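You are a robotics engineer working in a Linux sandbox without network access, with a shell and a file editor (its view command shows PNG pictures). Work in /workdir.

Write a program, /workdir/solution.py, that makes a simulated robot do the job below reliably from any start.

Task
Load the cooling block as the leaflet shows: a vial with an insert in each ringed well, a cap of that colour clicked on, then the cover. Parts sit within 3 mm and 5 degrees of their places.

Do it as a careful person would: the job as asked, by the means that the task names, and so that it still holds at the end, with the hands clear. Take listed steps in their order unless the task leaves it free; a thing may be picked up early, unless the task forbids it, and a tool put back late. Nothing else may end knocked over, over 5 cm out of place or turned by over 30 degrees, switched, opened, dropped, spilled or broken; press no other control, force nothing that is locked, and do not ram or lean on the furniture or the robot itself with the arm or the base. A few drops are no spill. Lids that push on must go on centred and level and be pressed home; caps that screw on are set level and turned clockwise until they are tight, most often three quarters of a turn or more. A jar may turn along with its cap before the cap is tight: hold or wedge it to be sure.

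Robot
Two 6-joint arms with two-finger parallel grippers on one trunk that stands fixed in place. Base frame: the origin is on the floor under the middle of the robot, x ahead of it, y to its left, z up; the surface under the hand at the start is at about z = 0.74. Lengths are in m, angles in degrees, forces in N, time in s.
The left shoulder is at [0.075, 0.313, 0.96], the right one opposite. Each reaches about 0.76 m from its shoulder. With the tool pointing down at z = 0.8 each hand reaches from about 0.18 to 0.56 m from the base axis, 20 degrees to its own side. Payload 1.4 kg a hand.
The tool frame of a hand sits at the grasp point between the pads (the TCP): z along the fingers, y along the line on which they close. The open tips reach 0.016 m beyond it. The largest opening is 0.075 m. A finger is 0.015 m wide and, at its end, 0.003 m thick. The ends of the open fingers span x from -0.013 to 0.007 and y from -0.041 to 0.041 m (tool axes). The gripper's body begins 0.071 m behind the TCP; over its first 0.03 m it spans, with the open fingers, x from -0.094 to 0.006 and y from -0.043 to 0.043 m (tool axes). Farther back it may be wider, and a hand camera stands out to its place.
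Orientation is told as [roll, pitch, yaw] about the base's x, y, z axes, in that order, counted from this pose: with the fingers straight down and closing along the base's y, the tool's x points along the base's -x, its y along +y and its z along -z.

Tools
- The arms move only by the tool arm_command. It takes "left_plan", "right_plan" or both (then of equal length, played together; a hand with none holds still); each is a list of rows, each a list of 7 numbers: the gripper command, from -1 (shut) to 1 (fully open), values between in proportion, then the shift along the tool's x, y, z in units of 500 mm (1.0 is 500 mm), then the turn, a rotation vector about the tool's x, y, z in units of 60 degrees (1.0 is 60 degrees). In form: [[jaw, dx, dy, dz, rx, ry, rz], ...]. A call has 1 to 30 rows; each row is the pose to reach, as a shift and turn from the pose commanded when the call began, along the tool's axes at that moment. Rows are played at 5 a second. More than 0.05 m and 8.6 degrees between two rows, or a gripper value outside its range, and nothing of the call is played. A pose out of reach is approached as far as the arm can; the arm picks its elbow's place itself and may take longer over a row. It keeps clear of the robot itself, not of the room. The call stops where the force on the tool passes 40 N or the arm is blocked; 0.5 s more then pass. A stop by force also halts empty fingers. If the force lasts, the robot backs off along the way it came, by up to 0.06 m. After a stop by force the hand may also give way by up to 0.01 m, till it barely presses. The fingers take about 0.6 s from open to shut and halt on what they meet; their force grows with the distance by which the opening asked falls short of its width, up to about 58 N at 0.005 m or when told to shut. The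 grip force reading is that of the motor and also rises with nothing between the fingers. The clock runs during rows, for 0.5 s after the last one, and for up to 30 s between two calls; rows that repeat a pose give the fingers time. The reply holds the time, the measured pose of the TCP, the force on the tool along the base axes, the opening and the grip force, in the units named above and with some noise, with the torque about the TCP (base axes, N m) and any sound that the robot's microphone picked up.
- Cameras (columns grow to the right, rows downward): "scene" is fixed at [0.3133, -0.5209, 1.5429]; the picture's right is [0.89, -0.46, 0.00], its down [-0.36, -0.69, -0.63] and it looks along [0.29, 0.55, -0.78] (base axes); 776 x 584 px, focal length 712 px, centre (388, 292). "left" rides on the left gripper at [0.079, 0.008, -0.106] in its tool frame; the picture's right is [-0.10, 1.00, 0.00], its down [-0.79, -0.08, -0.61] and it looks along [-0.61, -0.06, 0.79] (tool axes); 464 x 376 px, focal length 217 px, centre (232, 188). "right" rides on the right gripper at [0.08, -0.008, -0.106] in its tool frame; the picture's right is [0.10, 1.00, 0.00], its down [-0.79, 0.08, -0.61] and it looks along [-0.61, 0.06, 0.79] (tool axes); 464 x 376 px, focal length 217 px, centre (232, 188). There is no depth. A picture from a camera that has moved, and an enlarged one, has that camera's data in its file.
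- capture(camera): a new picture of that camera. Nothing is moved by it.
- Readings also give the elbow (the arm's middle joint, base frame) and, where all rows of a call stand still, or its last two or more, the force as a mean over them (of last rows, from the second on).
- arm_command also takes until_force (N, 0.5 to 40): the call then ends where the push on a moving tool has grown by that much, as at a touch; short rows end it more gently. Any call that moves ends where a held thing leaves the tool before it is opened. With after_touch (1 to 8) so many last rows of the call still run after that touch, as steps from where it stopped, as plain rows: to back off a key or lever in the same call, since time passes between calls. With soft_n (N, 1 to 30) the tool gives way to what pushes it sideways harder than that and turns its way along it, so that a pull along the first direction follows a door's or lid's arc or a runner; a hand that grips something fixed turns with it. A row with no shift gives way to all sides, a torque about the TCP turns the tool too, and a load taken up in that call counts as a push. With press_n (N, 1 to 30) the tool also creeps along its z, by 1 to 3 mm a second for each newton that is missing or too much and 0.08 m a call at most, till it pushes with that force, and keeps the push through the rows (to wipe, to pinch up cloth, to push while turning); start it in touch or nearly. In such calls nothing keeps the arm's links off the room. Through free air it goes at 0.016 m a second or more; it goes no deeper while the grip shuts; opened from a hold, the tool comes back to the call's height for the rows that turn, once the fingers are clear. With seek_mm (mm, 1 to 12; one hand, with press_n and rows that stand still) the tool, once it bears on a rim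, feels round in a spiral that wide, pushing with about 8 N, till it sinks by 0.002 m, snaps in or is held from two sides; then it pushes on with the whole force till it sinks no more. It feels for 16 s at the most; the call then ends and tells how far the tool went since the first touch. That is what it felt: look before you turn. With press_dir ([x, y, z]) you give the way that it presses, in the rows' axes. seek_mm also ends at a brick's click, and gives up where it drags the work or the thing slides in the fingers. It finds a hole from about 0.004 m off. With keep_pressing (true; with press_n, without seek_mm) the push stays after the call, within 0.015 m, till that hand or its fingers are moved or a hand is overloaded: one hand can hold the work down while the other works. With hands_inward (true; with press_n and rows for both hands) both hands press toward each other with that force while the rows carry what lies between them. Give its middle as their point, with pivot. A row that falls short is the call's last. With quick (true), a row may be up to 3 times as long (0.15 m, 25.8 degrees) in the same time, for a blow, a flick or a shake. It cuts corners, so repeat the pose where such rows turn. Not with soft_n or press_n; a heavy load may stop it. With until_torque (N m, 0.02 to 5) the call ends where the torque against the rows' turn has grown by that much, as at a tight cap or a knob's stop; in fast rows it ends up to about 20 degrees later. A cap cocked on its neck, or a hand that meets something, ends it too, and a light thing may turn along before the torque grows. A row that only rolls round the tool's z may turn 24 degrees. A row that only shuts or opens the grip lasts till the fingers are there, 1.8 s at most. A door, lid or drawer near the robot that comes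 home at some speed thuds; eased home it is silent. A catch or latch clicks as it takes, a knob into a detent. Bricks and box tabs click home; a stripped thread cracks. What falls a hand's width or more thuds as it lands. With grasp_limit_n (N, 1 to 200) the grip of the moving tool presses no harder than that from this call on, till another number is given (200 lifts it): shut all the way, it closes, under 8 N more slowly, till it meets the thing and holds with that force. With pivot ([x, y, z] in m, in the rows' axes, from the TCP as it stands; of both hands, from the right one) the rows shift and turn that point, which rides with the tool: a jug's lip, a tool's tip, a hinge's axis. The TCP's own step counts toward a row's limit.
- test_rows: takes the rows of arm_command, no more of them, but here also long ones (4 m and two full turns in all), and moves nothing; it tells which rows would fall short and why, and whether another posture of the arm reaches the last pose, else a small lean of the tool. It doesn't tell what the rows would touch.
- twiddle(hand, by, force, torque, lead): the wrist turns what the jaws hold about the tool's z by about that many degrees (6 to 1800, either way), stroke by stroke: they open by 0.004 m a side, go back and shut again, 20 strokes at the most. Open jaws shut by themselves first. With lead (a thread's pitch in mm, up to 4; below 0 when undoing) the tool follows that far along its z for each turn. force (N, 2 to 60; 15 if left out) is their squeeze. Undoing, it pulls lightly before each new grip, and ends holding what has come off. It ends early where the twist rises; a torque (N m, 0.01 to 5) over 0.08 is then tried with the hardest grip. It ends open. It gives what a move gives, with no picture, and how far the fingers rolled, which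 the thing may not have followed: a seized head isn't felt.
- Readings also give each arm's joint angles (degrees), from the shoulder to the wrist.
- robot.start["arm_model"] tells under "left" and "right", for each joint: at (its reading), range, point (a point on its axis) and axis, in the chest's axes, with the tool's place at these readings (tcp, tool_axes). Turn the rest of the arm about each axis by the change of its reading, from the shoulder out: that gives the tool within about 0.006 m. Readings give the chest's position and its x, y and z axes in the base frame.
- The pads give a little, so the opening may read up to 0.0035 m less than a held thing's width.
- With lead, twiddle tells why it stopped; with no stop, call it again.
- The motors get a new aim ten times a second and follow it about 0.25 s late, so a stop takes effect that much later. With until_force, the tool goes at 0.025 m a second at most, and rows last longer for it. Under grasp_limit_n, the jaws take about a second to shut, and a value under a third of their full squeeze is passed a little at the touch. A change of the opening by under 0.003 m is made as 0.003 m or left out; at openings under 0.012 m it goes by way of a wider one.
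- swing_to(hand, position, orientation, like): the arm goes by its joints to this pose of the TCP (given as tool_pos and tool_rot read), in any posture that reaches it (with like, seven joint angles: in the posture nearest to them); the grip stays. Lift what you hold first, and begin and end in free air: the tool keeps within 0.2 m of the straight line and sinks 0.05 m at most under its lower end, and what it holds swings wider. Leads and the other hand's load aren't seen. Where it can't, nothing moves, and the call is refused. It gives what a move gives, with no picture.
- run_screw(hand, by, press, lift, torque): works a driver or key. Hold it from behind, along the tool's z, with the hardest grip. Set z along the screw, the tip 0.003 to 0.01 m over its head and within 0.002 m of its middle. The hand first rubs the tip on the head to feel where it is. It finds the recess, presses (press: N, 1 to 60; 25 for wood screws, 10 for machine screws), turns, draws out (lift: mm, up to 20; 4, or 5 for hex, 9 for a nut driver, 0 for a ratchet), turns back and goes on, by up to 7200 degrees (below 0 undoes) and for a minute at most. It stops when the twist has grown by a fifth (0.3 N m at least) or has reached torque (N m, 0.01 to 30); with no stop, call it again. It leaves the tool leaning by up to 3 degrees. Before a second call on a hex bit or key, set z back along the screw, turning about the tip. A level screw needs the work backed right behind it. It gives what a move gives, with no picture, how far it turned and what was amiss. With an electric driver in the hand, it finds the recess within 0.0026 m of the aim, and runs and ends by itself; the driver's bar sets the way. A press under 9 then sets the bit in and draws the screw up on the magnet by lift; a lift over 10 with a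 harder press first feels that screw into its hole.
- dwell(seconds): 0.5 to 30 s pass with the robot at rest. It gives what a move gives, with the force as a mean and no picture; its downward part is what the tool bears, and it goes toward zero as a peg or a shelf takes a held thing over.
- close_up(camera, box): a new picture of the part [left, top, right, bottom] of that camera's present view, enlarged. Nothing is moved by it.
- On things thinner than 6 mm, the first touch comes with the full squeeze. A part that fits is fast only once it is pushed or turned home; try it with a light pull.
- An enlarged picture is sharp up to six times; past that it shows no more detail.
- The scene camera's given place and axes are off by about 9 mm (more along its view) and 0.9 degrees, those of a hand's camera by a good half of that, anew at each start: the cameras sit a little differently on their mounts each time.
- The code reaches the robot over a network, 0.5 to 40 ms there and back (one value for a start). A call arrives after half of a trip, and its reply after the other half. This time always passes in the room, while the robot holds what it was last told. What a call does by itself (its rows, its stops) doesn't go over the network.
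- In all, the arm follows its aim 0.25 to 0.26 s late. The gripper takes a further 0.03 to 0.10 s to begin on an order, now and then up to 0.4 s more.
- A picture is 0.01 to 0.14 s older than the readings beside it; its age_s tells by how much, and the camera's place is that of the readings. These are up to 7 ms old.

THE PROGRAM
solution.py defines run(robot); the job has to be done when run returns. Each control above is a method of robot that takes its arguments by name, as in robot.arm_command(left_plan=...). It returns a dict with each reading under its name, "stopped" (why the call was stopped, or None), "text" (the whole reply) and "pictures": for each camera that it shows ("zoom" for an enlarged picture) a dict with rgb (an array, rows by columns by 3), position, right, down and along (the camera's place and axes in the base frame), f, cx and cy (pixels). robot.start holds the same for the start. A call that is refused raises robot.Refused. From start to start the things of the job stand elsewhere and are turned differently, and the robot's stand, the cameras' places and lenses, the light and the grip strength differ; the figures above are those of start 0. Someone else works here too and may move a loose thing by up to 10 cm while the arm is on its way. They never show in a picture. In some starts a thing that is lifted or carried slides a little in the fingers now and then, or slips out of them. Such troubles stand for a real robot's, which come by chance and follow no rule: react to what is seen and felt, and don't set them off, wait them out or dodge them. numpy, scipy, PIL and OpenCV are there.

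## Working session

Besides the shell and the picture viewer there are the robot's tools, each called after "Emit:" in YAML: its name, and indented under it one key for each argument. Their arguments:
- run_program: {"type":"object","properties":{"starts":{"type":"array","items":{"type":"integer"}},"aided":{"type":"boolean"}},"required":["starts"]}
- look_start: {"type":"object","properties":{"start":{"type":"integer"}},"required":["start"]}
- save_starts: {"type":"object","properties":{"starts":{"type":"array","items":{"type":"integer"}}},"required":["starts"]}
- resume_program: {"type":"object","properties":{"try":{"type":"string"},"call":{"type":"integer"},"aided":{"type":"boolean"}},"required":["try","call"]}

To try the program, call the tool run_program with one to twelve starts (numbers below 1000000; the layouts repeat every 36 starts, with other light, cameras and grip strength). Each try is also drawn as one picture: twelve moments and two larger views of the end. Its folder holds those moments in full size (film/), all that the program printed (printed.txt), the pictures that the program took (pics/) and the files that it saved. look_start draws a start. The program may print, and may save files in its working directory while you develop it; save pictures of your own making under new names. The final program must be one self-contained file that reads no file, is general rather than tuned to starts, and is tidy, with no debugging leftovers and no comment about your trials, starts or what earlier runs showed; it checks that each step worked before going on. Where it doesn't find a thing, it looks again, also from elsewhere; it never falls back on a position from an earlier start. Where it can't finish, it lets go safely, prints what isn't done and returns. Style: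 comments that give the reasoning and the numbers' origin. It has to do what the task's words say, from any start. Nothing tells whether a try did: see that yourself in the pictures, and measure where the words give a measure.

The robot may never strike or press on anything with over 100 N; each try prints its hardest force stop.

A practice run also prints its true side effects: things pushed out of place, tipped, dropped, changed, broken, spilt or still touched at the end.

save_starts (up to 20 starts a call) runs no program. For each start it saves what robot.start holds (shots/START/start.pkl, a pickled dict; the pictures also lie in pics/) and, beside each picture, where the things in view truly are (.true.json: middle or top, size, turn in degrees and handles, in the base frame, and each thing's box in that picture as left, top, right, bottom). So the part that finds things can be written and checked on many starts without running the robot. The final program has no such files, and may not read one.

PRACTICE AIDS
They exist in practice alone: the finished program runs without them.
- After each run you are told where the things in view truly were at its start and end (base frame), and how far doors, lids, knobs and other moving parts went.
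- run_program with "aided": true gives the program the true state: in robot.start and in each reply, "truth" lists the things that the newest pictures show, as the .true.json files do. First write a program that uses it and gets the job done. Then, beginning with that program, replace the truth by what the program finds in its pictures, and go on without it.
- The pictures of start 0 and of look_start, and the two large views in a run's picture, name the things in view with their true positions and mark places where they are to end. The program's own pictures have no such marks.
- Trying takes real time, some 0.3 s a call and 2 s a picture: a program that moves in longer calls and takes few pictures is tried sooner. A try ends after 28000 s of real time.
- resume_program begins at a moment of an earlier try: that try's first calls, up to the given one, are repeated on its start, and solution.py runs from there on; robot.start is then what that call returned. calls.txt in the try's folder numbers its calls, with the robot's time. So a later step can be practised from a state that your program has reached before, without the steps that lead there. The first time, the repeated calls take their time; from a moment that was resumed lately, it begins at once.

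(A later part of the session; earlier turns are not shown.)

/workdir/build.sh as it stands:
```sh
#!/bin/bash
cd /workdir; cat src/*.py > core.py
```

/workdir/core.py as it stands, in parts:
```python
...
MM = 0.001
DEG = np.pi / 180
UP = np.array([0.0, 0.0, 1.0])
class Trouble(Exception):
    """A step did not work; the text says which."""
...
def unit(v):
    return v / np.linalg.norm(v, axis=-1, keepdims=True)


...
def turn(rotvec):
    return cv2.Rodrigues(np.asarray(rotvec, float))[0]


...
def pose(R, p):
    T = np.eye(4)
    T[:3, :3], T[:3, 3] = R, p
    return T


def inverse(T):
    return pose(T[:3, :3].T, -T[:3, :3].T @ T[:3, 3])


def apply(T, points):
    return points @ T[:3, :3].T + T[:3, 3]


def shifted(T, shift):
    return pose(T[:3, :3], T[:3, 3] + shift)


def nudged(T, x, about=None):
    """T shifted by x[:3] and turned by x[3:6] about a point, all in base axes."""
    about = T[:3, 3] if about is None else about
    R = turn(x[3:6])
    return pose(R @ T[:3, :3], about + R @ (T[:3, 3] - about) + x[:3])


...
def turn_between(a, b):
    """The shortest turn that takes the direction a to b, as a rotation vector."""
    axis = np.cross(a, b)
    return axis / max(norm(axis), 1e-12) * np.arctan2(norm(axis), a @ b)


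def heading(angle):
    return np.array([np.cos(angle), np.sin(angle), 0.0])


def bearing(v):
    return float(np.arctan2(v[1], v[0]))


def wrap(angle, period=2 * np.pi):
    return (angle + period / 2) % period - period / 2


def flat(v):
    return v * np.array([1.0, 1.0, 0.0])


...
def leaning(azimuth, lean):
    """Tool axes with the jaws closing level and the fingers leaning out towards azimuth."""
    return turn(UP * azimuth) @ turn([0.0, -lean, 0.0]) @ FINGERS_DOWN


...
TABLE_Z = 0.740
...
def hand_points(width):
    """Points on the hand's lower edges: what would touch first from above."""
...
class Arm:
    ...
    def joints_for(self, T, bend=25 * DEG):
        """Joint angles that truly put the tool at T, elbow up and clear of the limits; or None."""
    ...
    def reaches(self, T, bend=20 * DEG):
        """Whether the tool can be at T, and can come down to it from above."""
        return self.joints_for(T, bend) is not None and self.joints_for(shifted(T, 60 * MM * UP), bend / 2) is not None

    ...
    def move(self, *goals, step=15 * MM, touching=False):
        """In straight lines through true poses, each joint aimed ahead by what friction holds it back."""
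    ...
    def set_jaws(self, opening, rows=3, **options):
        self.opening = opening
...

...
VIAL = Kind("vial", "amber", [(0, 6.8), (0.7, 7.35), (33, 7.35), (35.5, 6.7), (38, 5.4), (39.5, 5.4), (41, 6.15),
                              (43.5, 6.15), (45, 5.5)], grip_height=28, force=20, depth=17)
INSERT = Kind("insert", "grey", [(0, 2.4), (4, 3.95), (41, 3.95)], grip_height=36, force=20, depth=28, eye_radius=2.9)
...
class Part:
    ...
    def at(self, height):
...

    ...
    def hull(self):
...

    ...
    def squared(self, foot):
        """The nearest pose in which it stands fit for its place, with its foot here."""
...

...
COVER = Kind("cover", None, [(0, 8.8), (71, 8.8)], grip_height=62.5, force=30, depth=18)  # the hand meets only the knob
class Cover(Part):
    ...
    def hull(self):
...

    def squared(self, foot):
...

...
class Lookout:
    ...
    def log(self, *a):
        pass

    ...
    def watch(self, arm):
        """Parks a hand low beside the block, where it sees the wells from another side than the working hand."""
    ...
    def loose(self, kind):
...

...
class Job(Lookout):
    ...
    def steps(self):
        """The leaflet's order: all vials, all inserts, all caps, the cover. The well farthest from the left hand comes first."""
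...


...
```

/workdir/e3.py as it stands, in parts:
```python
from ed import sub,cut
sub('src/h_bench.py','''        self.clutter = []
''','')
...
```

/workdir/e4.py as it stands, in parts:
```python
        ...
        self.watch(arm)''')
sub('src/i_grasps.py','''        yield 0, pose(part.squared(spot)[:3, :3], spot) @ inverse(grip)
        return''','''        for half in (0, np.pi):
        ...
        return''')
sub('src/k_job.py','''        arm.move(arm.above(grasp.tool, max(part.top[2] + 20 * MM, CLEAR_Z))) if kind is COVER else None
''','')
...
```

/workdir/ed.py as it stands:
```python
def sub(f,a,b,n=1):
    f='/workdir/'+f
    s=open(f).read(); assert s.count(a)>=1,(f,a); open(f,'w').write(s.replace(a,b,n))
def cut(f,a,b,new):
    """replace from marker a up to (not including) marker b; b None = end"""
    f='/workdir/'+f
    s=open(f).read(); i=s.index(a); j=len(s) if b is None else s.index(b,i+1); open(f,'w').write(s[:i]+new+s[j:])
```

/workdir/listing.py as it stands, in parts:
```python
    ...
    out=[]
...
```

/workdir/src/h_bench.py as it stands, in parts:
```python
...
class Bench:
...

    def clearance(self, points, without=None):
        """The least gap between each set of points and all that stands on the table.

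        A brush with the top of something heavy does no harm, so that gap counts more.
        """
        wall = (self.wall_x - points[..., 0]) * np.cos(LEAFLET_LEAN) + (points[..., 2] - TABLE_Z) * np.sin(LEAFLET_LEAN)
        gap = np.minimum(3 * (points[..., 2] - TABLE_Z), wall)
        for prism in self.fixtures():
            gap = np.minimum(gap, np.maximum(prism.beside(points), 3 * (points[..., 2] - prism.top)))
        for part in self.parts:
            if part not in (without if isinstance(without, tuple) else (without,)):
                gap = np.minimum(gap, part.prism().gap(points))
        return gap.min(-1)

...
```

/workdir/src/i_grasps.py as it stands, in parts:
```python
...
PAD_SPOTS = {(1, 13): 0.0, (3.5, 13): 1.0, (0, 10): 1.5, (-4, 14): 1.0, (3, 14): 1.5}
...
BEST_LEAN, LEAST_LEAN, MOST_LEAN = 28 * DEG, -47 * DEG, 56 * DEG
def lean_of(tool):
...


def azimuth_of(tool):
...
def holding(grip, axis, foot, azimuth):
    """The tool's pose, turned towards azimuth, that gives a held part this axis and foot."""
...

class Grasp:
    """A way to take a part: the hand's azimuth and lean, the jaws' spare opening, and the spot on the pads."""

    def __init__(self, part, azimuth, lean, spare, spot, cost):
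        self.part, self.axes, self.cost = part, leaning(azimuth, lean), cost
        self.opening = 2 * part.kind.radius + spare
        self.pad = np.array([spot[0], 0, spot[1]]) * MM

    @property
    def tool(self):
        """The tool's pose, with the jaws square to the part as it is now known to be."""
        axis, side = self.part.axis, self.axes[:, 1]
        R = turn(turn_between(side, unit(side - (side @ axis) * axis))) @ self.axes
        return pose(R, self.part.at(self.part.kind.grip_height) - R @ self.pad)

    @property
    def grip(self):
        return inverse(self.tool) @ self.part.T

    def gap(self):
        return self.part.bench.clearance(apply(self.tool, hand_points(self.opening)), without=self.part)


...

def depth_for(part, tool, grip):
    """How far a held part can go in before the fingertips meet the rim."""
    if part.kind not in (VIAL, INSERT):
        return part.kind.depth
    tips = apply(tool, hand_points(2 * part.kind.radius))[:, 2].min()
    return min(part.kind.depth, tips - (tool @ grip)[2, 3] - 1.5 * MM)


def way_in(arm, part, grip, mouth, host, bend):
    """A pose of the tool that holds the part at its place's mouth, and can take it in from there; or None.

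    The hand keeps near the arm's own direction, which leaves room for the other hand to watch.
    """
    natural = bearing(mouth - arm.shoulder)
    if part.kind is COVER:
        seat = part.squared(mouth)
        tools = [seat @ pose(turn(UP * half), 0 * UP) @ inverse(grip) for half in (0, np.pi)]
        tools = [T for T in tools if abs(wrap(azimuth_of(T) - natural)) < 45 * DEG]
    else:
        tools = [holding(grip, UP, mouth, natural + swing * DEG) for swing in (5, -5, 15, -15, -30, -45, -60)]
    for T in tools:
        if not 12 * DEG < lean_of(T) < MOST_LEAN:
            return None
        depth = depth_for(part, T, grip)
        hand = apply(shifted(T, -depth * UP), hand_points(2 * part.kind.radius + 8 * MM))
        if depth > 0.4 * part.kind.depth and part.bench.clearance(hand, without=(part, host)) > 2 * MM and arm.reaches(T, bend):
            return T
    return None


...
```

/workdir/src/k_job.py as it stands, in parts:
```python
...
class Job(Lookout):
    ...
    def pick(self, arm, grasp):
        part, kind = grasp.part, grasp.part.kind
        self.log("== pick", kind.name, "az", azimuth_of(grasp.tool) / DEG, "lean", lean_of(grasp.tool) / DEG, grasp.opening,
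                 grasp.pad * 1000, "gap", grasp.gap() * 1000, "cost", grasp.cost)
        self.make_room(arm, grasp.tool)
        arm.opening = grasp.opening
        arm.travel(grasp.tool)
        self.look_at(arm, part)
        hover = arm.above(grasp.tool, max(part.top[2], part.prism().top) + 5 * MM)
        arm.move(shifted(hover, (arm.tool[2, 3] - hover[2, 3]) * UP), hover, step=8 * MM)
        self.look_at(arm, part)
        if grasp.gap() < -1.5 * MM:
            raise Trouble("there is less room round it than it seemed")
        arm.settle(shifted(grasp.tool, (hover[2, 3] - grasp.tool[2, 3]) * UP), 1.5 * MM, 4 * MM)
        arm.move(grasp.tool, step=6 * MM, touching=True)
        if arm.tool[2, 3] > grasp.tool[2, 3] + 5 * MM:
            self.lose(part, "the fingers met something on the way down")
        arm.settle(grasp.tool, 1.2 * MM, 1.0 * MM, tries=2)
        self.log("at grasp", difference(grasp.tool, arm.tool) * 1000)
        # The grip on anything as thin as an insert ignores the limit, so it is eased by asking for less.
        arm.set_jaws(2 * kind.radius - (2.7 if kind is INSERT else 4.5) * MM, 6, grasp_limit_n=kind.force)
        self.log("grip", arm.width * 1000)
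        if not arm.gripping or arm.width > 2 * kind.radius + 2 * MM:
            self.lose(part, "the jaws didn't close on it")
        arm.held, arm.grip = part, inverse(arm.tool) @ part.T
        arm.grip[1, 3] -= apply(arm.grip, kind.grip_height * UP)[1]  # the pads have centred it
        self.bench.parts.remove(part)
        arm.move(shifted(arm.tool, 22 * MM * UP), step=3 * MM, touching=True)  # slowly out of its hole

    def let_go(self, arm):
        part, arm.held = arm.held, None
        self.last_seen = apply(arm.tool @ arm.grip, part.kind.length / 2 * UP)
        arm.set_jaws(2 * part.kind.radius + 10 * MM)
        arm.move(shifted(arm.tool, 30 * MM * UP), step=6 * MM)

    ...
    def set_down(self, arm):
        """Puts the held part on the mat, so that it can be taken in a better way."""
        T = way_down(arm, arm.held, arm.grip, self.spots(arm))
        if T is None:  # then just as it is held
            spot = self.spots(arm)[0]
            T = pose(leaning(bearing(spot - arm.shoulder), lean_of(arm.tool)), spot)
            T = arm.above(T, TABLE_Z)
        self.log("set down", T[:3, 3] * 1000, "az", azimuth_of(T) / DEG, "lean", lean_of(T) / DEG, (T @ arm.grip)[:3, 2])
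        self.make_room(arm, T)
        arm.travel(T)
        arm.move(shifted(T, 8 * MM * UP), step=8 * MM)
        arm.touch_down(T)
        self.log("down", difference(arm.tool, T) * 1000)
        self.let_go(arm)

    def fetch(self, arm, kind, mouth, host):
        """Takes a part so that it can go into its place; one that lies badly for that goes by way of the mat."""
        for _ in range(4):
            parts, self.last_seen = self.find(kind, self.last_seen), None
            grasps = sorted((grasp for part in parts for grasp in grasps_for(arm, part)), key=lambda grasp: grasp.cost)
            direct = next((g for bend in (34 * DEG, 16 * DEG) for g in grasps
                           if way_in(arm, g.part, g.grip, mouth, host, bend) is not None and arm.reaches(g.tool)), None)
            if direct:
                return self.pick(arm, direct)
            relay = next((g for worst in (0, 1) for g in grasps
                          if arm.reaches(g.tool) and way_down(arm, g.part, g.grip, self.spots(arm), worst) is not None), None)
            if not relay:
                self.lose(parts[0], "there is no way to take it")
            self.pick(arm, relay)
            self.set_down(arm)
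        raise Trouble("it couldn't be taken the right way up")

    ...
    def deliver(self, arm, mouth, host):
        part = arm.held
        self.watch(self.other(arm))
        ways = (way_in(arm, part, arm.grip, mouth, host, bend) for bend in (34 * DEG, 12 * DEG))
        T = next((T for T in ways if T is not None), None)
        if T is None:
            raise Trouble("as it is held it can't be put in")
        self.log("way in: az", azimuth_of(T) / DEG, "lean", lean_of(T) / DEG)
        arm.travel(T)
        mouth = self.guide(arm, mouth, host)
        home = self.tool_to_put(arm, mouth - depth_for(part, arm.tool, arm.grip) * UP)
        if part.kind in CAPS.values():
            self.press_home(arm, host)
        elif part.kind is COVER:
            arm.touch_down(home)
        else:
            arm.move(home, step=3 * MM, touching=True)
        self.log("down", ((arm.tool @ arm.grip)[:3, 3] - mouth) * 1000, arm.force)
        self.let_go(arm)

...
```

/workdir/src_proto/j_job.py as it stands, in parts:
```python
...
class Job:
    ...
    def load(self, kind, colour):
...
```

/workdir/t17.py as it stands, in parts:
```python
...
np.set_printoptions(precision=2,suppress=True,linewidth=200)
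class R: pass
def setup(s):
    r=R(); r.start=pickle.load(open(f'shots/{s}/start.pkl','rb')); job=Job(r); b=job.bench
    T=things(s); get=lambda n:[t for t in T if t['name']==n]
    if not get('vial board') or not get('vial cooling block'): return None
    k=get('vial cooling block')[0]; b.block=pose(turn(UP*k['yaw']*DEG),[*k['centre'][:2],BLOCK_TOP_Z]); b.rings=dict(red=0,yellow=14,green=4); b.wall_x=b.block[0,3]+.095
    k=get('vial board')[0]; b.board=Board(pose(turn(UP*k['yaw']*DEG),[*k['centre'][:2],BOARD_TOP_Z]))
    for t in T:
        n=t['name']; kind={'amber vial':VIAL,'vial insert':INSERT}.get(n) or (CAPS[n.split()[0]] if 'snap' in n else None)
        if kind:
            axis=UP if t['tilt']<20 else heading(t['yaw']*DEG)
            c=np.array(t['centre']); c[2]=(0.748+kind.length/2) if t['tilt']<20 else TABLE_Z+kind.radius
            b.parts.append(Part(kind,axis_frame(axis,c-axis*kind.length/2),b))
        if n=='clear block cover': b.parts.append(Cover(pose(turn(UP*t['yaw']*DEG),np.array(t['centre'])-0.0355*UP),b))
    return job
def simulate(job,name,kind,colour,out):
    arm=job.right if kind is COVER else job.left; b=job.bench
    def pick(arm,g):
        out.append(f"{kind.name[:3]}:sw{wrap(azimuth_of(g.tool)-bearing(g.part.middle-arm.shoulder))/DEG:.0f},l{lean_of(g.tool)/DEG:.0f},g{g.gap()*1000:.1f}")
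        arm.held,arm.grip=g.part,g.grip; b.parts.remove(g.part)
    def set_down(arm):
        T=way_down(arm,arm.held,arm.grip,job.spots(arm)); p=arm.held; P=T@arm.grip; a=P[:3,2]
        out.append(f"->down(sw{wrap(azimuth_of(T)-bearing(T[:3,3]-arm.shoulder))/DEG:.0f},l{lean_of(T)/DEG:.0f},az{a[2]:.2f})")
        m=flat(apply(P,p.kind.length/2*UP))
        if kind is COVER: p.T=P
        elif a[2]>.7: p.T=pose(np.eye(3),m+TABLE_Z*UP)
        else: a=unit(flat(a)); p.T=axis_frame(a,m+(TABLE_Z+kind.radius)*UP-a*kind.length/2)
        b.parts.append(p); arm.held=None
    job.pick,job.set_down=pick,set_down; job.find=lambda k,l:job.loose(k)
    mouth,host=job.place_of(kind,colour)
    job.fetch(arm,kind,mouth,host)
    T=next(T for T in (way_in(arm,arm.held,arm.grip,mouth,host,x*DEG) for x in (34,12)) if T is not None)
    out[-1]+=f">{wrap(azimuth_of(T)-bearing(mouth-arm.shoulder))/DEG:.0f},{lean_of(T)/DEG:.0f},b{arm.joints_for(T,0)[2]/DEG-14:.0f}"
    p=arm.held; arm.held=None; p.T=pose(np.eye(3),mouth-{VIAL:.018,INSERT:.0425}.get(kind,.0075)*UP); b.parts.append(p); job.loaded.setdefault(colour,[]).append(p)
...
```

View /workdir/v/m.png

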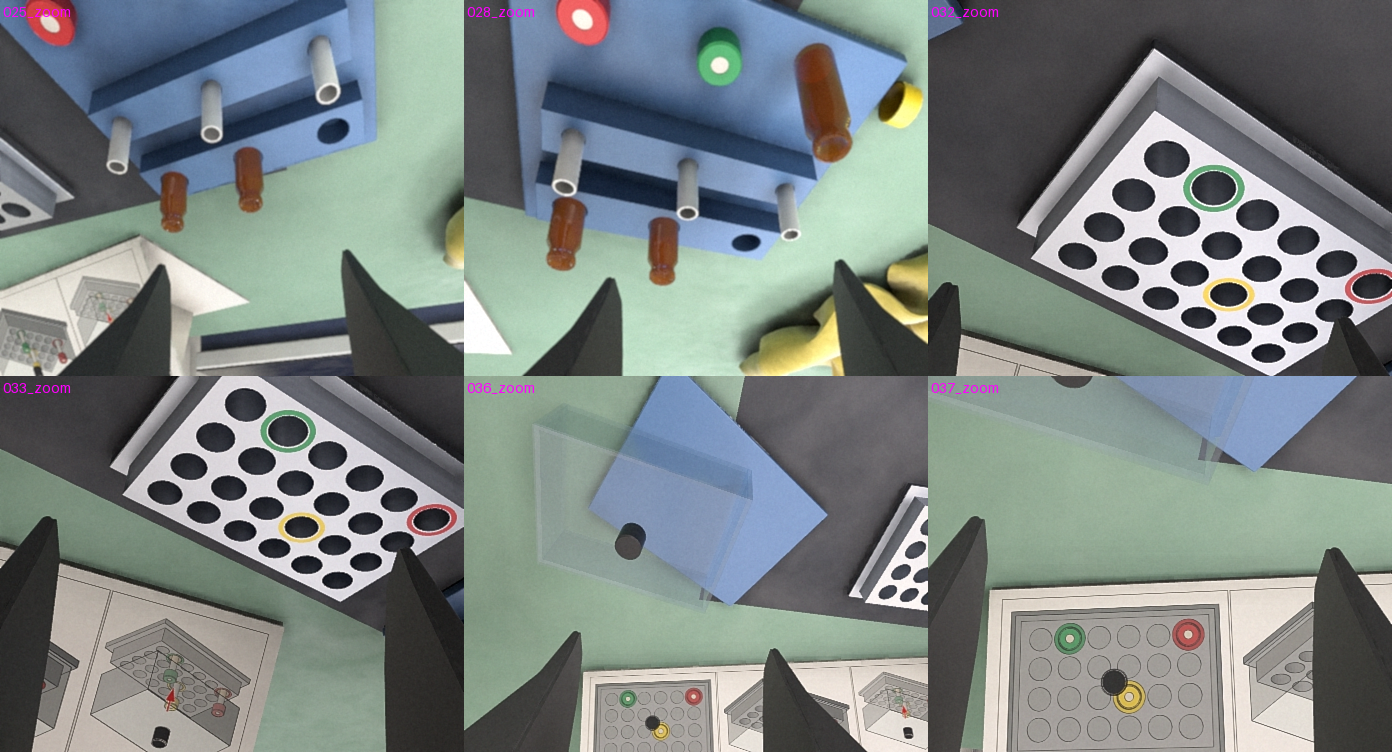

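```bash
cd /workdir && cat > e5.py <<'E'
from ed import sub,cut
cut('src/i_grasps.py','class Grasp:','def depth_for','''def by_its_ends(grip):
    return abs(grip[1, 2]) > 0.7


class Grasp:
    """A way to take a part: the hand's azimuth and lean, the jaws' spare opening, and the spot on the pads."""

    def __init__(self, part, azimuth, lean, spare, spot, cost):
        self.part, self.axes, self.cost = part, leaning(azimuth, lean), cost
        self.pad = np.array([spot[0], 0, spot[1]]) * MM
        self.ends = abs(self.axes[:, 1] @ part.axis) > 0.7
        kind = part.kind
        self.width, self.height = (kind.length, kind.length / 2) if self.ends else (2 * kind.radius, kind.grip_height)
        self.opening = self.width + spare

    @property
    def tool(self):
        """The tool's pose, with the jaws square to the part as it is now known to be."""
        axis, side = self.part.axis, self.axes[:, 1]
        along = (side @ axis) * axis
        R = turn(turn_between(side, unit(along if self.ends else side - along))) @ self.axes
        return pose(R, self.part.at(self.height) - R @ self.pad)

    @property
    def grip(self):
        return inverse(self.tool) @ self.part.T

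    def gap(self):
        return self.part.bench.clearance(apply(self.tool, hand_points(self.opening)), without=[self.part])


def grasps_for(arm, part):
    """The grasps on a part that keep clear of everything else."""
    natural = bearing(part.middle - arm.shoulder)
    if abs(part.axis[2]) > 0.7:
        swings, spots = np.arange(-100, 101, 10) * DEG, list(PAD_SPOTS)[:2]
        leans = (20, 24, 28, 32, 36, 40) if part.axis[2] > 0 else (-42, -35, 35, 45)
    else:  # across it, or by its ends where it lies too close along something
        swings, spots = wrap(bearing(part.axis) - natural + np.arange(4) * np.pi / 2), list(PAD_SPOTS)
        leans = (-42, -35, -20, 0, 20, 28, 35, 40, 45)
    grasps = [Grasp(part, natural + swing, lean * DEG, spare * MM, spot,
                    abs(swing) / (60 * DEG) + abs(lean * DEG - BEST_LEAN) / (12 * DEG) + (10 - spare) / 3 + PAD_SPOTS[spot])
              for swing in swings if abs(swing) < 112 * DEG for lean in leans for spot in spots for spare in (10, 6)]
    hands = {opening: hand_points(opening) for opening in {grasp.opening for grasp in grasps}}
    gaps = part.bench.clearance(np.array([apply(grasp.tool, hands[grasp.opening]) for grasp in grasps]), without=[part])
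    for grasp, gap in zip(grasps, gaps):
        grasp.cost -= min(gap, 4.5 * MM) / MM  # a few times the arm's scatter is room enough
    return [grasp for grasp, gap in zip(grasps, gaps) if gap > 0]


''')
cut('src/i_grasps.py','def way_in',None,'''def way_in(arm, part, grip, mouth, host, strained):
    """A pose of the tool that holds the part at its place's mouth, and can take it in from there; or None.

    The hand keeps near the arm's own direction, which leaves room for the other hand to watch.
    Unless it may be strained, the elbow stays well bent: stretched, the arm scatters twice as much.
    """
    natural = bearing(mouth - arm.shoulder)
    if part.kind is COVER:
        tools = [part.squared(mouth) @ pose(turn(UP * half), 0 * UP) @ inverse(grip) for half in (0, np.pi)]
        tools = [T for T in tools if abs(wrap(azimuth_of(T) - natural - 10 * DEG)) < (55 if strained else 30) * DEG]
    else:
        swings = [] if by_its_ends(grip) else (5, -5, 15, -15, -30, -45, -60)
        tools = [holding(grip, UP, mouth, natural + swing * DEG) for swing in swings]
    hand = hand_points(2 * part.kind.radius + 8 * MM)
    for T in tools:
        if not 12 * DEG < lean_of(T) < MOST_LEAN:
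            return None
        depth = depth_for(part, T, grip)
        gap = part.bench.clearance(apply(T, hand) - depth * UP, without=[part, host])
        if depth > 0.4 * part.kind.depth and gap > 2 * MM and arm.reaches(T, (15 if strained else 34) * DEG):
            return T
    return None


def ways_down(arm, part, grip, spot):
    """Ranked poses of the tool that set a held part down at a spot.

    The best stand it up; it may be let go at a slant from which it rights itself. The next lay it
    across the arm's direction, where it can be taken from either end. The last keeps the hand's lean.
    """
    kind, natural = part.kind, bearing(spot - arm.shoulder)
    ways = [(2, pose(leaning(natural, lean_of(part.T @ inverse(grip))), spot))]
    if kind is COVER:
        ways += [(0, part.squared(spot) @ pose(turn(UP * half), 0 * UP) @ inverse(grip)) for half in (0, np.pi)]
    elif not by_its_ends(grip):
        swings = [natural + swing * DEG for swing in (0, -30, 30, -60, 60, -85, 85)]
        goals = [(0, azimuth, np.pi / 2 + share * kind.topples_at) for share in (0, 0.2, -0.2, 0.4, -0.4)
                 for azimuth in swings if kind.topples_at > 10 * DEG]
        goals += [(1, azimuth, end + slant * DEG) for slant in (0, 10, -10) for azimuth in swings[-2:] for end in (0, np.pi)]
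        ways += [(rank, holding(grip, np.cos(rise) * heading(azimuth) + np.sin(rise) * UP, spot, azimuth))
                 for rank, azimuth, rise in goals]
    for rank, T in ways:
        if LEAST_LEAN < lean_of(T) < MOST_LEAN:
            body = apply(T @ grip, part.hull())
            yield rank, shifted(T, spot - flat(body.mean(0)) - body[:, 2].min() * UP)


def way_down(arm, part, grip, spots, worst=2):
    """The best of these ways, up to this rank, that is in reach and keeps clear of other things; or None."""
    hand = hand_points((part.kind.length if by_its_ends(grip) else 2 * part.kind.radius) + 10 * MM)
    for rank, T in sorted((way for spot in spots for way in ways_down(arm, part, grip, spot)), key=lambda way: way[0]):
        points = np.r_[apply(T, hand), apply(T @ grip, part.hull())]
        tips_clear = points[:, 2].min() > TABLE_Z - (2 if rank < 2 else 20) * MM  # it falls by what they lack
        points[:, 2] = np.maximum(points[:, 2], TABLE_Z + 5 * MM)
        if rank <= worst and tips_clear and part.bench.clearance(points, without=[part]) > 10 * MM and arm.reaches(T):
            return T
    return None
''')
sub('src/h_bench.py','def clearance(self, points, without=None):','def clearance(self, points, without=()):')
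sub('src/h_bench.py','if part not in (without if isinstance(without, tuple) else (without,)):','if part not in without:')
sub('src/k_job.py','''direct = next((g for bend in (34 * DEG, 16 * DEG) for g in grasps
                           if way_in(arm, g.part, g.grip, mouth, host, bend)''','''direct = next((g for strained in (False, True) for g in grasps
                           if way_in(arm, g.part, g.grip, mouth, host, strained)''')
sub('src/k_job.py','for worst in (0, 1) for g','for worst in (0, 1, 2) for g')
sub('src/k_job.py','host, bend) for bend in (34 * DEG, 12 * DEG))','host, strained) for strained in (False, True))')
cut('src/k_job.py','        if T is None:  # then just as it is held','        self.log("set down"','''        if T is None:
            raise Trouble("there is no place to put it down")
''')
sub('src/k_job.py','''        arm.set_jaws(2 * kind.radius - (2.7 if kind is INSERT else 4.5) * MM, 6,''','''        arm.set_jaws(grasp.width - (2.7 if grasp.width < 8 * MM else 4.5) * MM, 6,''')
sub('src/k_job.py','arm.width > 2 * kind.radius + 2 * MM','arm.width > grasp.width + 2 * MM')
sub('src/k_job.py','apply(arm.grip, kind.grip_height * UP)[1]','apply(arm.grip, grasp.height * UP)[1]')
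sub('src/k_job.py','''        arm.set_jaws(2 * part.kind.radius + 10 * MM)
        arm.move(shifted(arm.tool, 30''','''        arm.set_jaws(max(arm.width, 2 * part.kind.radius) + 10 * MM)
        arm.move(shifted(arm.tool, 30''')
sub('t17.py',"axis=UP if t['tilt']<20 else heading(t['yaw']*DEG)","axis=UP if t['tilt']<20 else heading((t['yaw']+SGN)*DEG)")
sub('t17.py',"class R: pass","class R: pass\nimport os; SGN=int(os.environ.get('SGN',90))")
sub('t17.py',"x*DEG) for x in (34,12))","x) for x in (False,True))")
E
python e5.py; ./build.sh; export OMP_NUM_THREADS=1; (for g in 90 -90; do SGN=$g python t17.py 1 4 5 10 19 32 35 | sed -E 's/ins:[^ ]* //g; s/(via|yel|gre|red):sw0,l[23][248],g[0-9.]*>5,[0-9]*,b[0-9]* //g'; done; SGN=0 python t17.py 35) > v/a.txt 2>&1 &
python t17.py | awk '{print $1,$2,$NF}' | paste - - - ; wait; cat v/a.txt
```

```text
0 7 cov:sw-30,l28,g68.7>40,28,b48	1 4 cov:sw-20,l28,g100.0>31,28,b60	2 4 cov:sw-30,l28,g93.3>31,28,b71
3 6 cov:sw50,l28,g73.2>-14,28,b81	4 4 cov:sw-50,l28,g49.9>33,28,b70	5 3 cov:sw40,l28,g103.0>-12,28,b64
6 4 cov:sw0,l32,g120.5>-1,32,b40	7 7 cov:sw-40,l28,g82.5>39,28,b48	8 4 cov:sw0,l28,g85.7>-12,28,b64
9 4 cov:sw0,l28,g117.7>-14,28,b44	10 7 cov:sw-30,l28,g96.4>31,28,b52	11 6 cov:sw0,l28,g73.3>-4,28,b82
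12 4 cov:sw0,l28,g133.1>22,28,b73	13 6 cov:sw0,l28,g105.0>4,28,b82	14 4 cov:sw0,l28,g138.6>24,28,b72
15 4 cov:sw30,l28,g102.2>-14,28,b74	16 6 cov:sw60,l28,g112.4>-18,28,b56	17 4 cov:sw30,l28,g99.8>-10,28,b52
18 7 cov:sw-30,l28,g85.4>30,28,b52	19 2 it')	20 7 cov:sw0,l28,g112.6>-7,28,b57
21 4 cov:sw60,l28,g78.6>-18,28,b50	22 4 cov:sw0,l28,g135.0>-13,28,b64	23 4 cov:sw0,l28,g156.7>-5,28,b65
24 4 cov:sw-40,l32,g75.9>23,32,b35	25 4 cov:sw-40,l28,g79.4>33,28,b59	27 4 cov:sw-40,l28,g92.7>39,28,b57
29 4 cov:sw-40,l40,g68.5>23,40,b37	30 3 cov:sw-70,l40,g60.0>17,40,b40	31 3 cov:sw-20,l28,g120.3>35,28,b59
32 4 cov:sw0,l28,g96.5>-12,28,b64	33 3 cov:sw10,l28,g137.2>-11,28,b45	34 3 cov:sw20,l28,g90.3>-17,28,b74
35 4 cov:sw10,l28,g112.3>-13,28,b64		
1 4 via:sw-77,l40,g5.6 ->down(sw-83,l-47,az1.00) cov:sw-20,l28,g100.0>31,28,b60
4 5 via:sw-71,l28,g7.8 ->down(sw-85,l28,az-0.00) via:sw-85,l-42,g11.9>5,48,b101 cov:sw-50,l28,g49.9>33,28,b70
5 4 via:sw98,l-42,g11.9>5,48,b109 cov:sw40,l28,g103.0>-12,28,b64
10 7 via:sw-59,l40,g2.2 ->down(sw-83,l-47,az1.00) red:sw20,l24,g4.3>5,24,b47 cov:sw-30,l28,g96.4>31,28,b52
19 2 FAIL the vial in the red well Trouble('there is no way to take it')
32 4 via:sw-57,l28,g6.8 ->down(sw-87,l28,az0.00) via:sw95,l-35,g0.8>5,55,b115 cov:sw0,l28,g96.5>-12,28,b64
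35 4 yel:sw100,l28,g3.9 ->down(sw-59,l-38,az0.91) cov:sw10,l28,g112.3>-13,28,b64
1 5 via:sw-77,l28,g7.8 ->down(sw-85,l28,az-0.00) via:sw-85,l-42,g11.9>5,48,b109 cov:sw-20,l28,g100.0>31,28,b60
4 4 via:sw-71,l40,g5.9 ->down(sw-83,l-47,az1.00) cov:sw-50,l28,g49.9>33,28,b70
5 5 via:sw98,l40,g0.4 ->down(sw-83,l-47,az1.00) cov:sw40,l28,g103.0>-12,28,b64
10 7 via:sw-59,l28,g6.8 ->down(sw-85,l28,az0.00) via:sw-85,l-42,g11.9>5,48,b89 red:sw20,l24,g4.3>5,24,b47 cov:sw-30,l28,g96.4>31,28,b52
19 2 FAIL the vial in the red well Trouble('there is no way to take it')
32 4 via:sw-57,l28,g6.8 ->down(sw-85,l28,az-0.00) via:sw-85,l-42,g11.9>5,48,b109 cov:sw0,l28,g96.5>-12,28,b64
35 4 yel:sw100,l-35,g6.3>5,55,b101 cov:sw10,l28,g112.3>-13,28,b64
35 5 via:sw0,l28,g15.8>5,28,b62 via:sw0,l28,g16.3>5,28,b66 via:sw0,l28,g15.2>5,28,b83 ins:sw0,l28,g26.9>5,28,b59 ins:sw0,l28,g25.3>5,28,b62 ins:sw0,l28,g25.2>5,28,b80 yel:sw100,l28,g4.3 ->down(sw0,l28,az0.00) yel:sw90,l-35,g8.3>5,55,b101 gre:sw0,l24,g4.3>5,24,b57 red:sw0,l24,g4.3>5,24,b76 cov:sw10,l28,g112.3>-13,28,b64
```

```bash
cd /workdir && cat > t18.py <<'E'
from t17 import *
job=setup(19); out=[]
for st in job.steps()[:2]: simulate(job,*st,out)
p=job.loose(VIAL)[0]; arm=job.left; print(p.middle,p.axis,job.bench.wall_x)
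for g in sorted(grasps_for(arm,p),key=lambda g:g.cost)[:200]:
    q=arm.joints_for(g.tool,0)
    if g.opening>g.width+0.008 and g.pad[0]==0.001: print(round(azimuth_of(g.tool)/DEG),round(lean_of(g.tool)/DEG),g.pad*1000,round(g.gap()*1000,1),None if q is None else (q/DEG).round(),arm.reaches(g.tool))
E
python t18.py; python - <<'E'
import sys; sys.path.insert(0,'/workdir')
import json
for s in (19,10,0,30,24):
  for c in ('scene','left','right'):
    for t in json.load(open(f'/workdir/shots/{s}/pics/000_{c}.true.json'))['things']:
        if 'leaflet' in t['name']: print(s,{k:v for k,v in t.items() if k!='box'}); break
E
```

```text
[0.56 0.05 0.75] [0.14 0.99 0.  ] 0.635
82 28 [ 1.  0. 13.] 7.5 None False
-98 20 [ 1.  0. 13.] 7.6 None False
82 20 [ 1.  0. 13.] 6.6 None False
82 35 [ 1.  0. 13.] 4.1 None False
-98 28 [ 1.  0. 13.] 2.7 None False
-98 40 [ 1.  0. 13.] 3.2 [ 18.  79.  30.  63.  51. -77.] False
-98 0 [ 1.  0. 13.] 11.1 None False
-98 35 [ 1.  0. 13.] 1.7 [ 19.  82.  23.  68.  56. -76.] False
82 0 [ 1.  0. 13.] 3.8 None False
```

```bash
cd /workdir && cat > e6.py <<'E'
from ed import sub,cut
cut('src/i_grasps.py','class Grasp:','    def gap(','''class Grasp:
    """A way to take a part: the hand's azimuth and lean, the jaws' spare opening, and the spot on the pads.

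    A part that lies at the limit of the reach may be met at a skew; the closing jaws turn it square.
    """

    def __init__(self, part, azimuth, lean, spare, spot, skew, cost):
        self.part, self.axes, self.skew, self.cost = part, leaning(azimuth, lean), skew, cost
        self.pad = np.array([spot[0], 0, spot[1]]) * MM
        self.ends = abs(self.axes[:, 1] @ part.axis) > 0.7
        kind = part.kind
        self.width, self.height = (kind.length, kind.length / 2) if self.ends else (2 * kind.radius, kind.grip_height)
        self.opening = self.width + spare + 22 * MM * np.tan(abs(skew))

    @property
    def tool(self):
        """The tool's pose, for the part as it is now known to be."""
        axis, side = self.part.axis, self.axes[:, 1]
        along = (side @ axis) * axis
        R = turn(UP * self.skew) @ turn(turn_between(side, unit(along if self.ends else side - along))) @ self.axes
        return pose(R, self.part.at(self.height) - R @ self.pad)

    def grip_at(self, tool):
        """The part's pose in the tool's axes once the jaws have closed there, and have centred it."""
        grip = inverse(tool) @ nudged(self.part.T, np.r_[0 * UP, self.skew * UP], self.part.at(self.height))
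        grip[1, 3] -= apply(grip, self.height * UP)[1]
        return grip

    @property
    def grip(self):
        return self.grip_at(self.tool)

''')
cut('src/i_grasps.py','    if abs(part.axis[2]) > 0.7:\n        swings','    hands =','''    if abs(part.axis[2]) > 0.7:
        ways, spots = [(swing * DEG, 0.0) for swing in range(-100, 101, 10)], list(PAD_SPOTS)[:2]
        leans = (20, 24, 28, 32, 36, 40) if part.axis[2] > 0 else (-42, -35, 35, 45)
    else:  # across it, or by its ends where it lies too close along something
        swings, spots = wrap(bearing(part.axis) - natural + np.arange(4) * np.pi / 2), list(PAD_SPOTS)
        ways = [(swing, 0.0) for swing in swings] + [(swing, -np.sign(swing) * 18 * DEG) for swing in swings[::2]]
        leans = (-42, -35, -20, 0, 20, 28, 35, 40, 45)
    grasps = [Grasp(part, natural + swing, lean * DEG, spare * MM, spot, skew,
                    (abs(swing) / 60 + abs(lean * DEG - BEST_LEAN) / 12 + abs(skew) / 6) / DEG + (10 - spare) / 3 + PAD_SPOTS[spot])
              for swing, skew in ways if abs(swing + skew) < 108 * DEG for lean in leans for spot in spots for spare in (10, 6)]
''')
sub('src/k_job.py','''        arm.held, arm.grip = part, inverse(arm.tool) @ part.T
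        arm.grip[1, 3] -= apply(arm.grip, grasp.height * UP)[1]  # the pads have centred it
''','''        arm.held, arm.grip = part, grasp.grip_at(arm.tool)
''')
sub('src/i_grasps.py','''    ways = [(2, pose(leaning(natural, lean_of(part.T @ inverse(grip))), spot))]''','''    ways = [(2, pose(leaning(natural, lean), spot))]''')
sub('src/i_grasps.py','def ways_down(arm, part, grip, spot):','def ways_down(arm, part, grip, lean, spot):')
sub('src/i_grasps.py','def way_down(arm, part, grip, spots, worst=2):','def way_down(arm, part, grip, lean, spots, worst=2):')
sub('src/i_grasps.py','ways_down(arm, part, grip, spot))','ways_down(arm, part, grip, lean, spot))')
sub('src/k_job.py','way_down(arm, arm.held, arm.grip, self.spots(arm))','way_down(arm, arm.held, arm.grip, lean_of(arm.tool), self.spots(arm))')
sub('src/k_job.py','way_down(arm, g.part, g.grip, self.spots(arm), worst)','way_down(arm, g.part, g.grip, lean_of(g.tool), self.spots(arm), worst)')
sub('t17.py','way_down(arm,arm.held,arm.grip,job.spots(arm))','way_down(arm,arm.held,arm.grip,arm.ln,job.spots(arm))')
sub('t17.py','arm.held,arm.grip=g.part,g.grip;','arm.ln=lean_of(g.tool); arm.held,arm.grip=g.part,g.grip;')
sub('t17.py',',g{g.gap()*1000:.1f}")',',g{g.gap()*1000:.1f}"+("SK" if g.skew else "")+("END" if g.ends else ""))')
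E
python e6.py; ./build.sh; export OMP_NUM_THREADS=1; for g in 90 -90; do SGN=$g python t17.py 1 4 5 10 19 32 35 | sed -E 's/ins:[^ ]* //g; s/(via|yel|gre|red):sw0,l[23][248],g[0-9.]*>5,[0-9]*,b[0-9]* //g' > v/a$g.txt & done; wait; cat v/a90.txt v/a-90.txt
```

```text
1 4 via:sw-77,l40,g5.6 ->down(sw-83,l-47,az1.00) cov:sw-20,l28,g100.0>31,28,b60
4 6 via:sw-71,l28,g7.8 ->down(sw-85,l28,az-0.00) via:sw-85,l-42,g11.9>5,48,b101 cov:sw-50,l28,g49.9>33,28,b70
5 4 via:sw98,l-42,g11.9>5,48,b109 cov:sw40,l28,g103.0>-12,28,b64
10 8 via:sw-59,l40,g2.2 ->down(sw-83,l-47,az1.00) red:sw20,l24,g4.3>5,24,b47 cov:sw-30,l28,g96.4>31,28,b52
19 7 via:sw-53,l28,g6.8SK ->down(sw-87,l28,az0.00) via:sw95,l-42,g11.9>5,48,b89 cov:sw20,l28,g107.8>-12,28,b57
32 5 via:sw-39,l40,g1.8SK ->down(sw-83,l-47,az1.00) cov:sw0,l28,g96.5>-12,28,b64
35 5 yel:sw100,l28,g3.9 ->down(sw-59,l-38,az0.91) cov:sw10,l28,g112.3>-13,28,b64
1 7 via:sw-77,l28,g7.8 ->down(sw-85,l28,az-0.00) via:sw-85,l-42,g11.9>5,48,b109 cov:sw-20,l28,g100.0>31,28,b60
4 4 via:sw-71,l40,g5.9 ->down(sw-83,l-47,az1.00) cov:sw-50,l28,g49.9>33,28,b70
5 7 via:sw98,l40,g0.4 ->down(sw-83,l-47,az1.00) cov:sw40,l28,g103.0>-12,28,b64
10 9 via:sw-59,l28,g6.8 ->down(sw-85,l28,az0.00) via:sw-85,l-42,g11.9>5,48,b89 red:sw20,l24,g4.3>5,24,b47 cov:sw-30,l28,g96.4>31,28,b52
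19 7 via:sw-53,l28,g6.8SK ->down(sw-85,l28,az0.00) via:sw-85,l-42,g11.9>5,48,b89 cov:sw20,l28,g107.8>-12,28,b57
32 6 via:sw-57,l28,g6.8 ->down(sw-85,l28,az-0.00) via:sw-85,l-42,g11.9>5,48,b109 cov:sw0,l28,g96.5>-12,28,b64
35 4 yel:sw100,l-35,g6.3>5,55,b101 cov:sw10,l28,g112.3>-13,28,b64
```

Emit:
run_program:
  starts: [44]

```text
start 44: the program ran to its end; ended at 1074 s after 766 calls; force stops 0; side effects: none; picture: runs/021_start44/film.png
truly, at the start (base frame, m): amber vial middle [0.523, 0.248, 0.77], turned -81.0 degrees; vial insert middle [0.48, 0.241, 0.768], turned -81.0 degrees; amber vial middle [0.53, 0.203, 0.77], turned -81.0 degrees; vial insert middle [0.487, 0.196, 0.768], turned -81.0 degrees; amber vial middle [0.537, 0.159, 0.77], turned -81.0 degrees; vial insert middle [0.494, 0.152, 0.768], turned -81.0 degrees; clear block cover middle [0.5, -0.166, 0.782], turned -94.0 degrees; red snap cap middle [0.454, 0.146, 0.752], turned -81.0 degrees; yellow snap cap middle [0.44, 0.234, 0.752], turned -81.0 degrees; green snap cap middle [0.447, 0.19, 0.752], turned -81.0 degrees; vial board middle [0.495, 0.198, 0.752], turned -81.0 degrees; vial cooling block middle [0.49, -0.01, 0.753], turned -90.0 degrees; yellow duster middle [0.608, 0.396, 0.757], its own corners [[0.501, 0.466, 0.741], [0.504, 0.364, 0.741], [0.697, 0.387, 0.741], [0.648, 0.505, 0.741]], 33% lying open; cover board middle [0.474, -0.212, 0.744], turned -97.0 degrees
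truly, at the end (base frame, m): amber vial middle [0.46, -0.04, 0.77], turned -95.0 degrees; vial insert middle [0.33, 0.105, 0.744], turned 149.0 degrees; amber vial middle [0.46, 0.04, 0.77], turned -98.0 degrees; vial insert middle [0.288, 0.065, 0.744], turned 139.0 degrees; amber vial middle [0.5, 0.0, 0.77], turned -89.0 degrees; clear block cover middle [0.49, -0.01, 0.783], turned -90.0 degrees; red snap cap middle [0.46, 0.04, 0.79], turned -87.0 degrees; yellow snap cap middle [0.5, 0.0, 0.79], turned -104.0 degrees; green snap cap middle [0.46, -0.04, 0.79], turned -100.0 degrees; cover board middle [0.474, -0.212, 0.744], turned -97.0 degrees; vial board middle [0.494, 0.198, 0.752], turned -81.0 degrees; yellow duster middle [0.608, 0.396, 0.757], its own corners [[0.501, 0.466, 0.741], [0.504, 0.364, 0.741], [0.697, 0.387, 0.741], [0.648, 0.505, 0.741]], 33% lying open; vial cooling block middle [0.49, -0.01, 0.753], turned -90.0 degrees
the insert in the yellow well: the block isn't where it was
the insert in the yellow well: the block isn't where it was
the insert in the green well: it doesn't go in
the insert in the green well: as it is held it can't be put in
the insert in the green well: the block isn't where it was
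the insert in the green well: the block isn't where it was
the insert in the green well: the fingers met something on the way down
the insert in the red well: the fingers met something on the way down
the green cap: it doesn't show in the hand as it should
done 762 566
```

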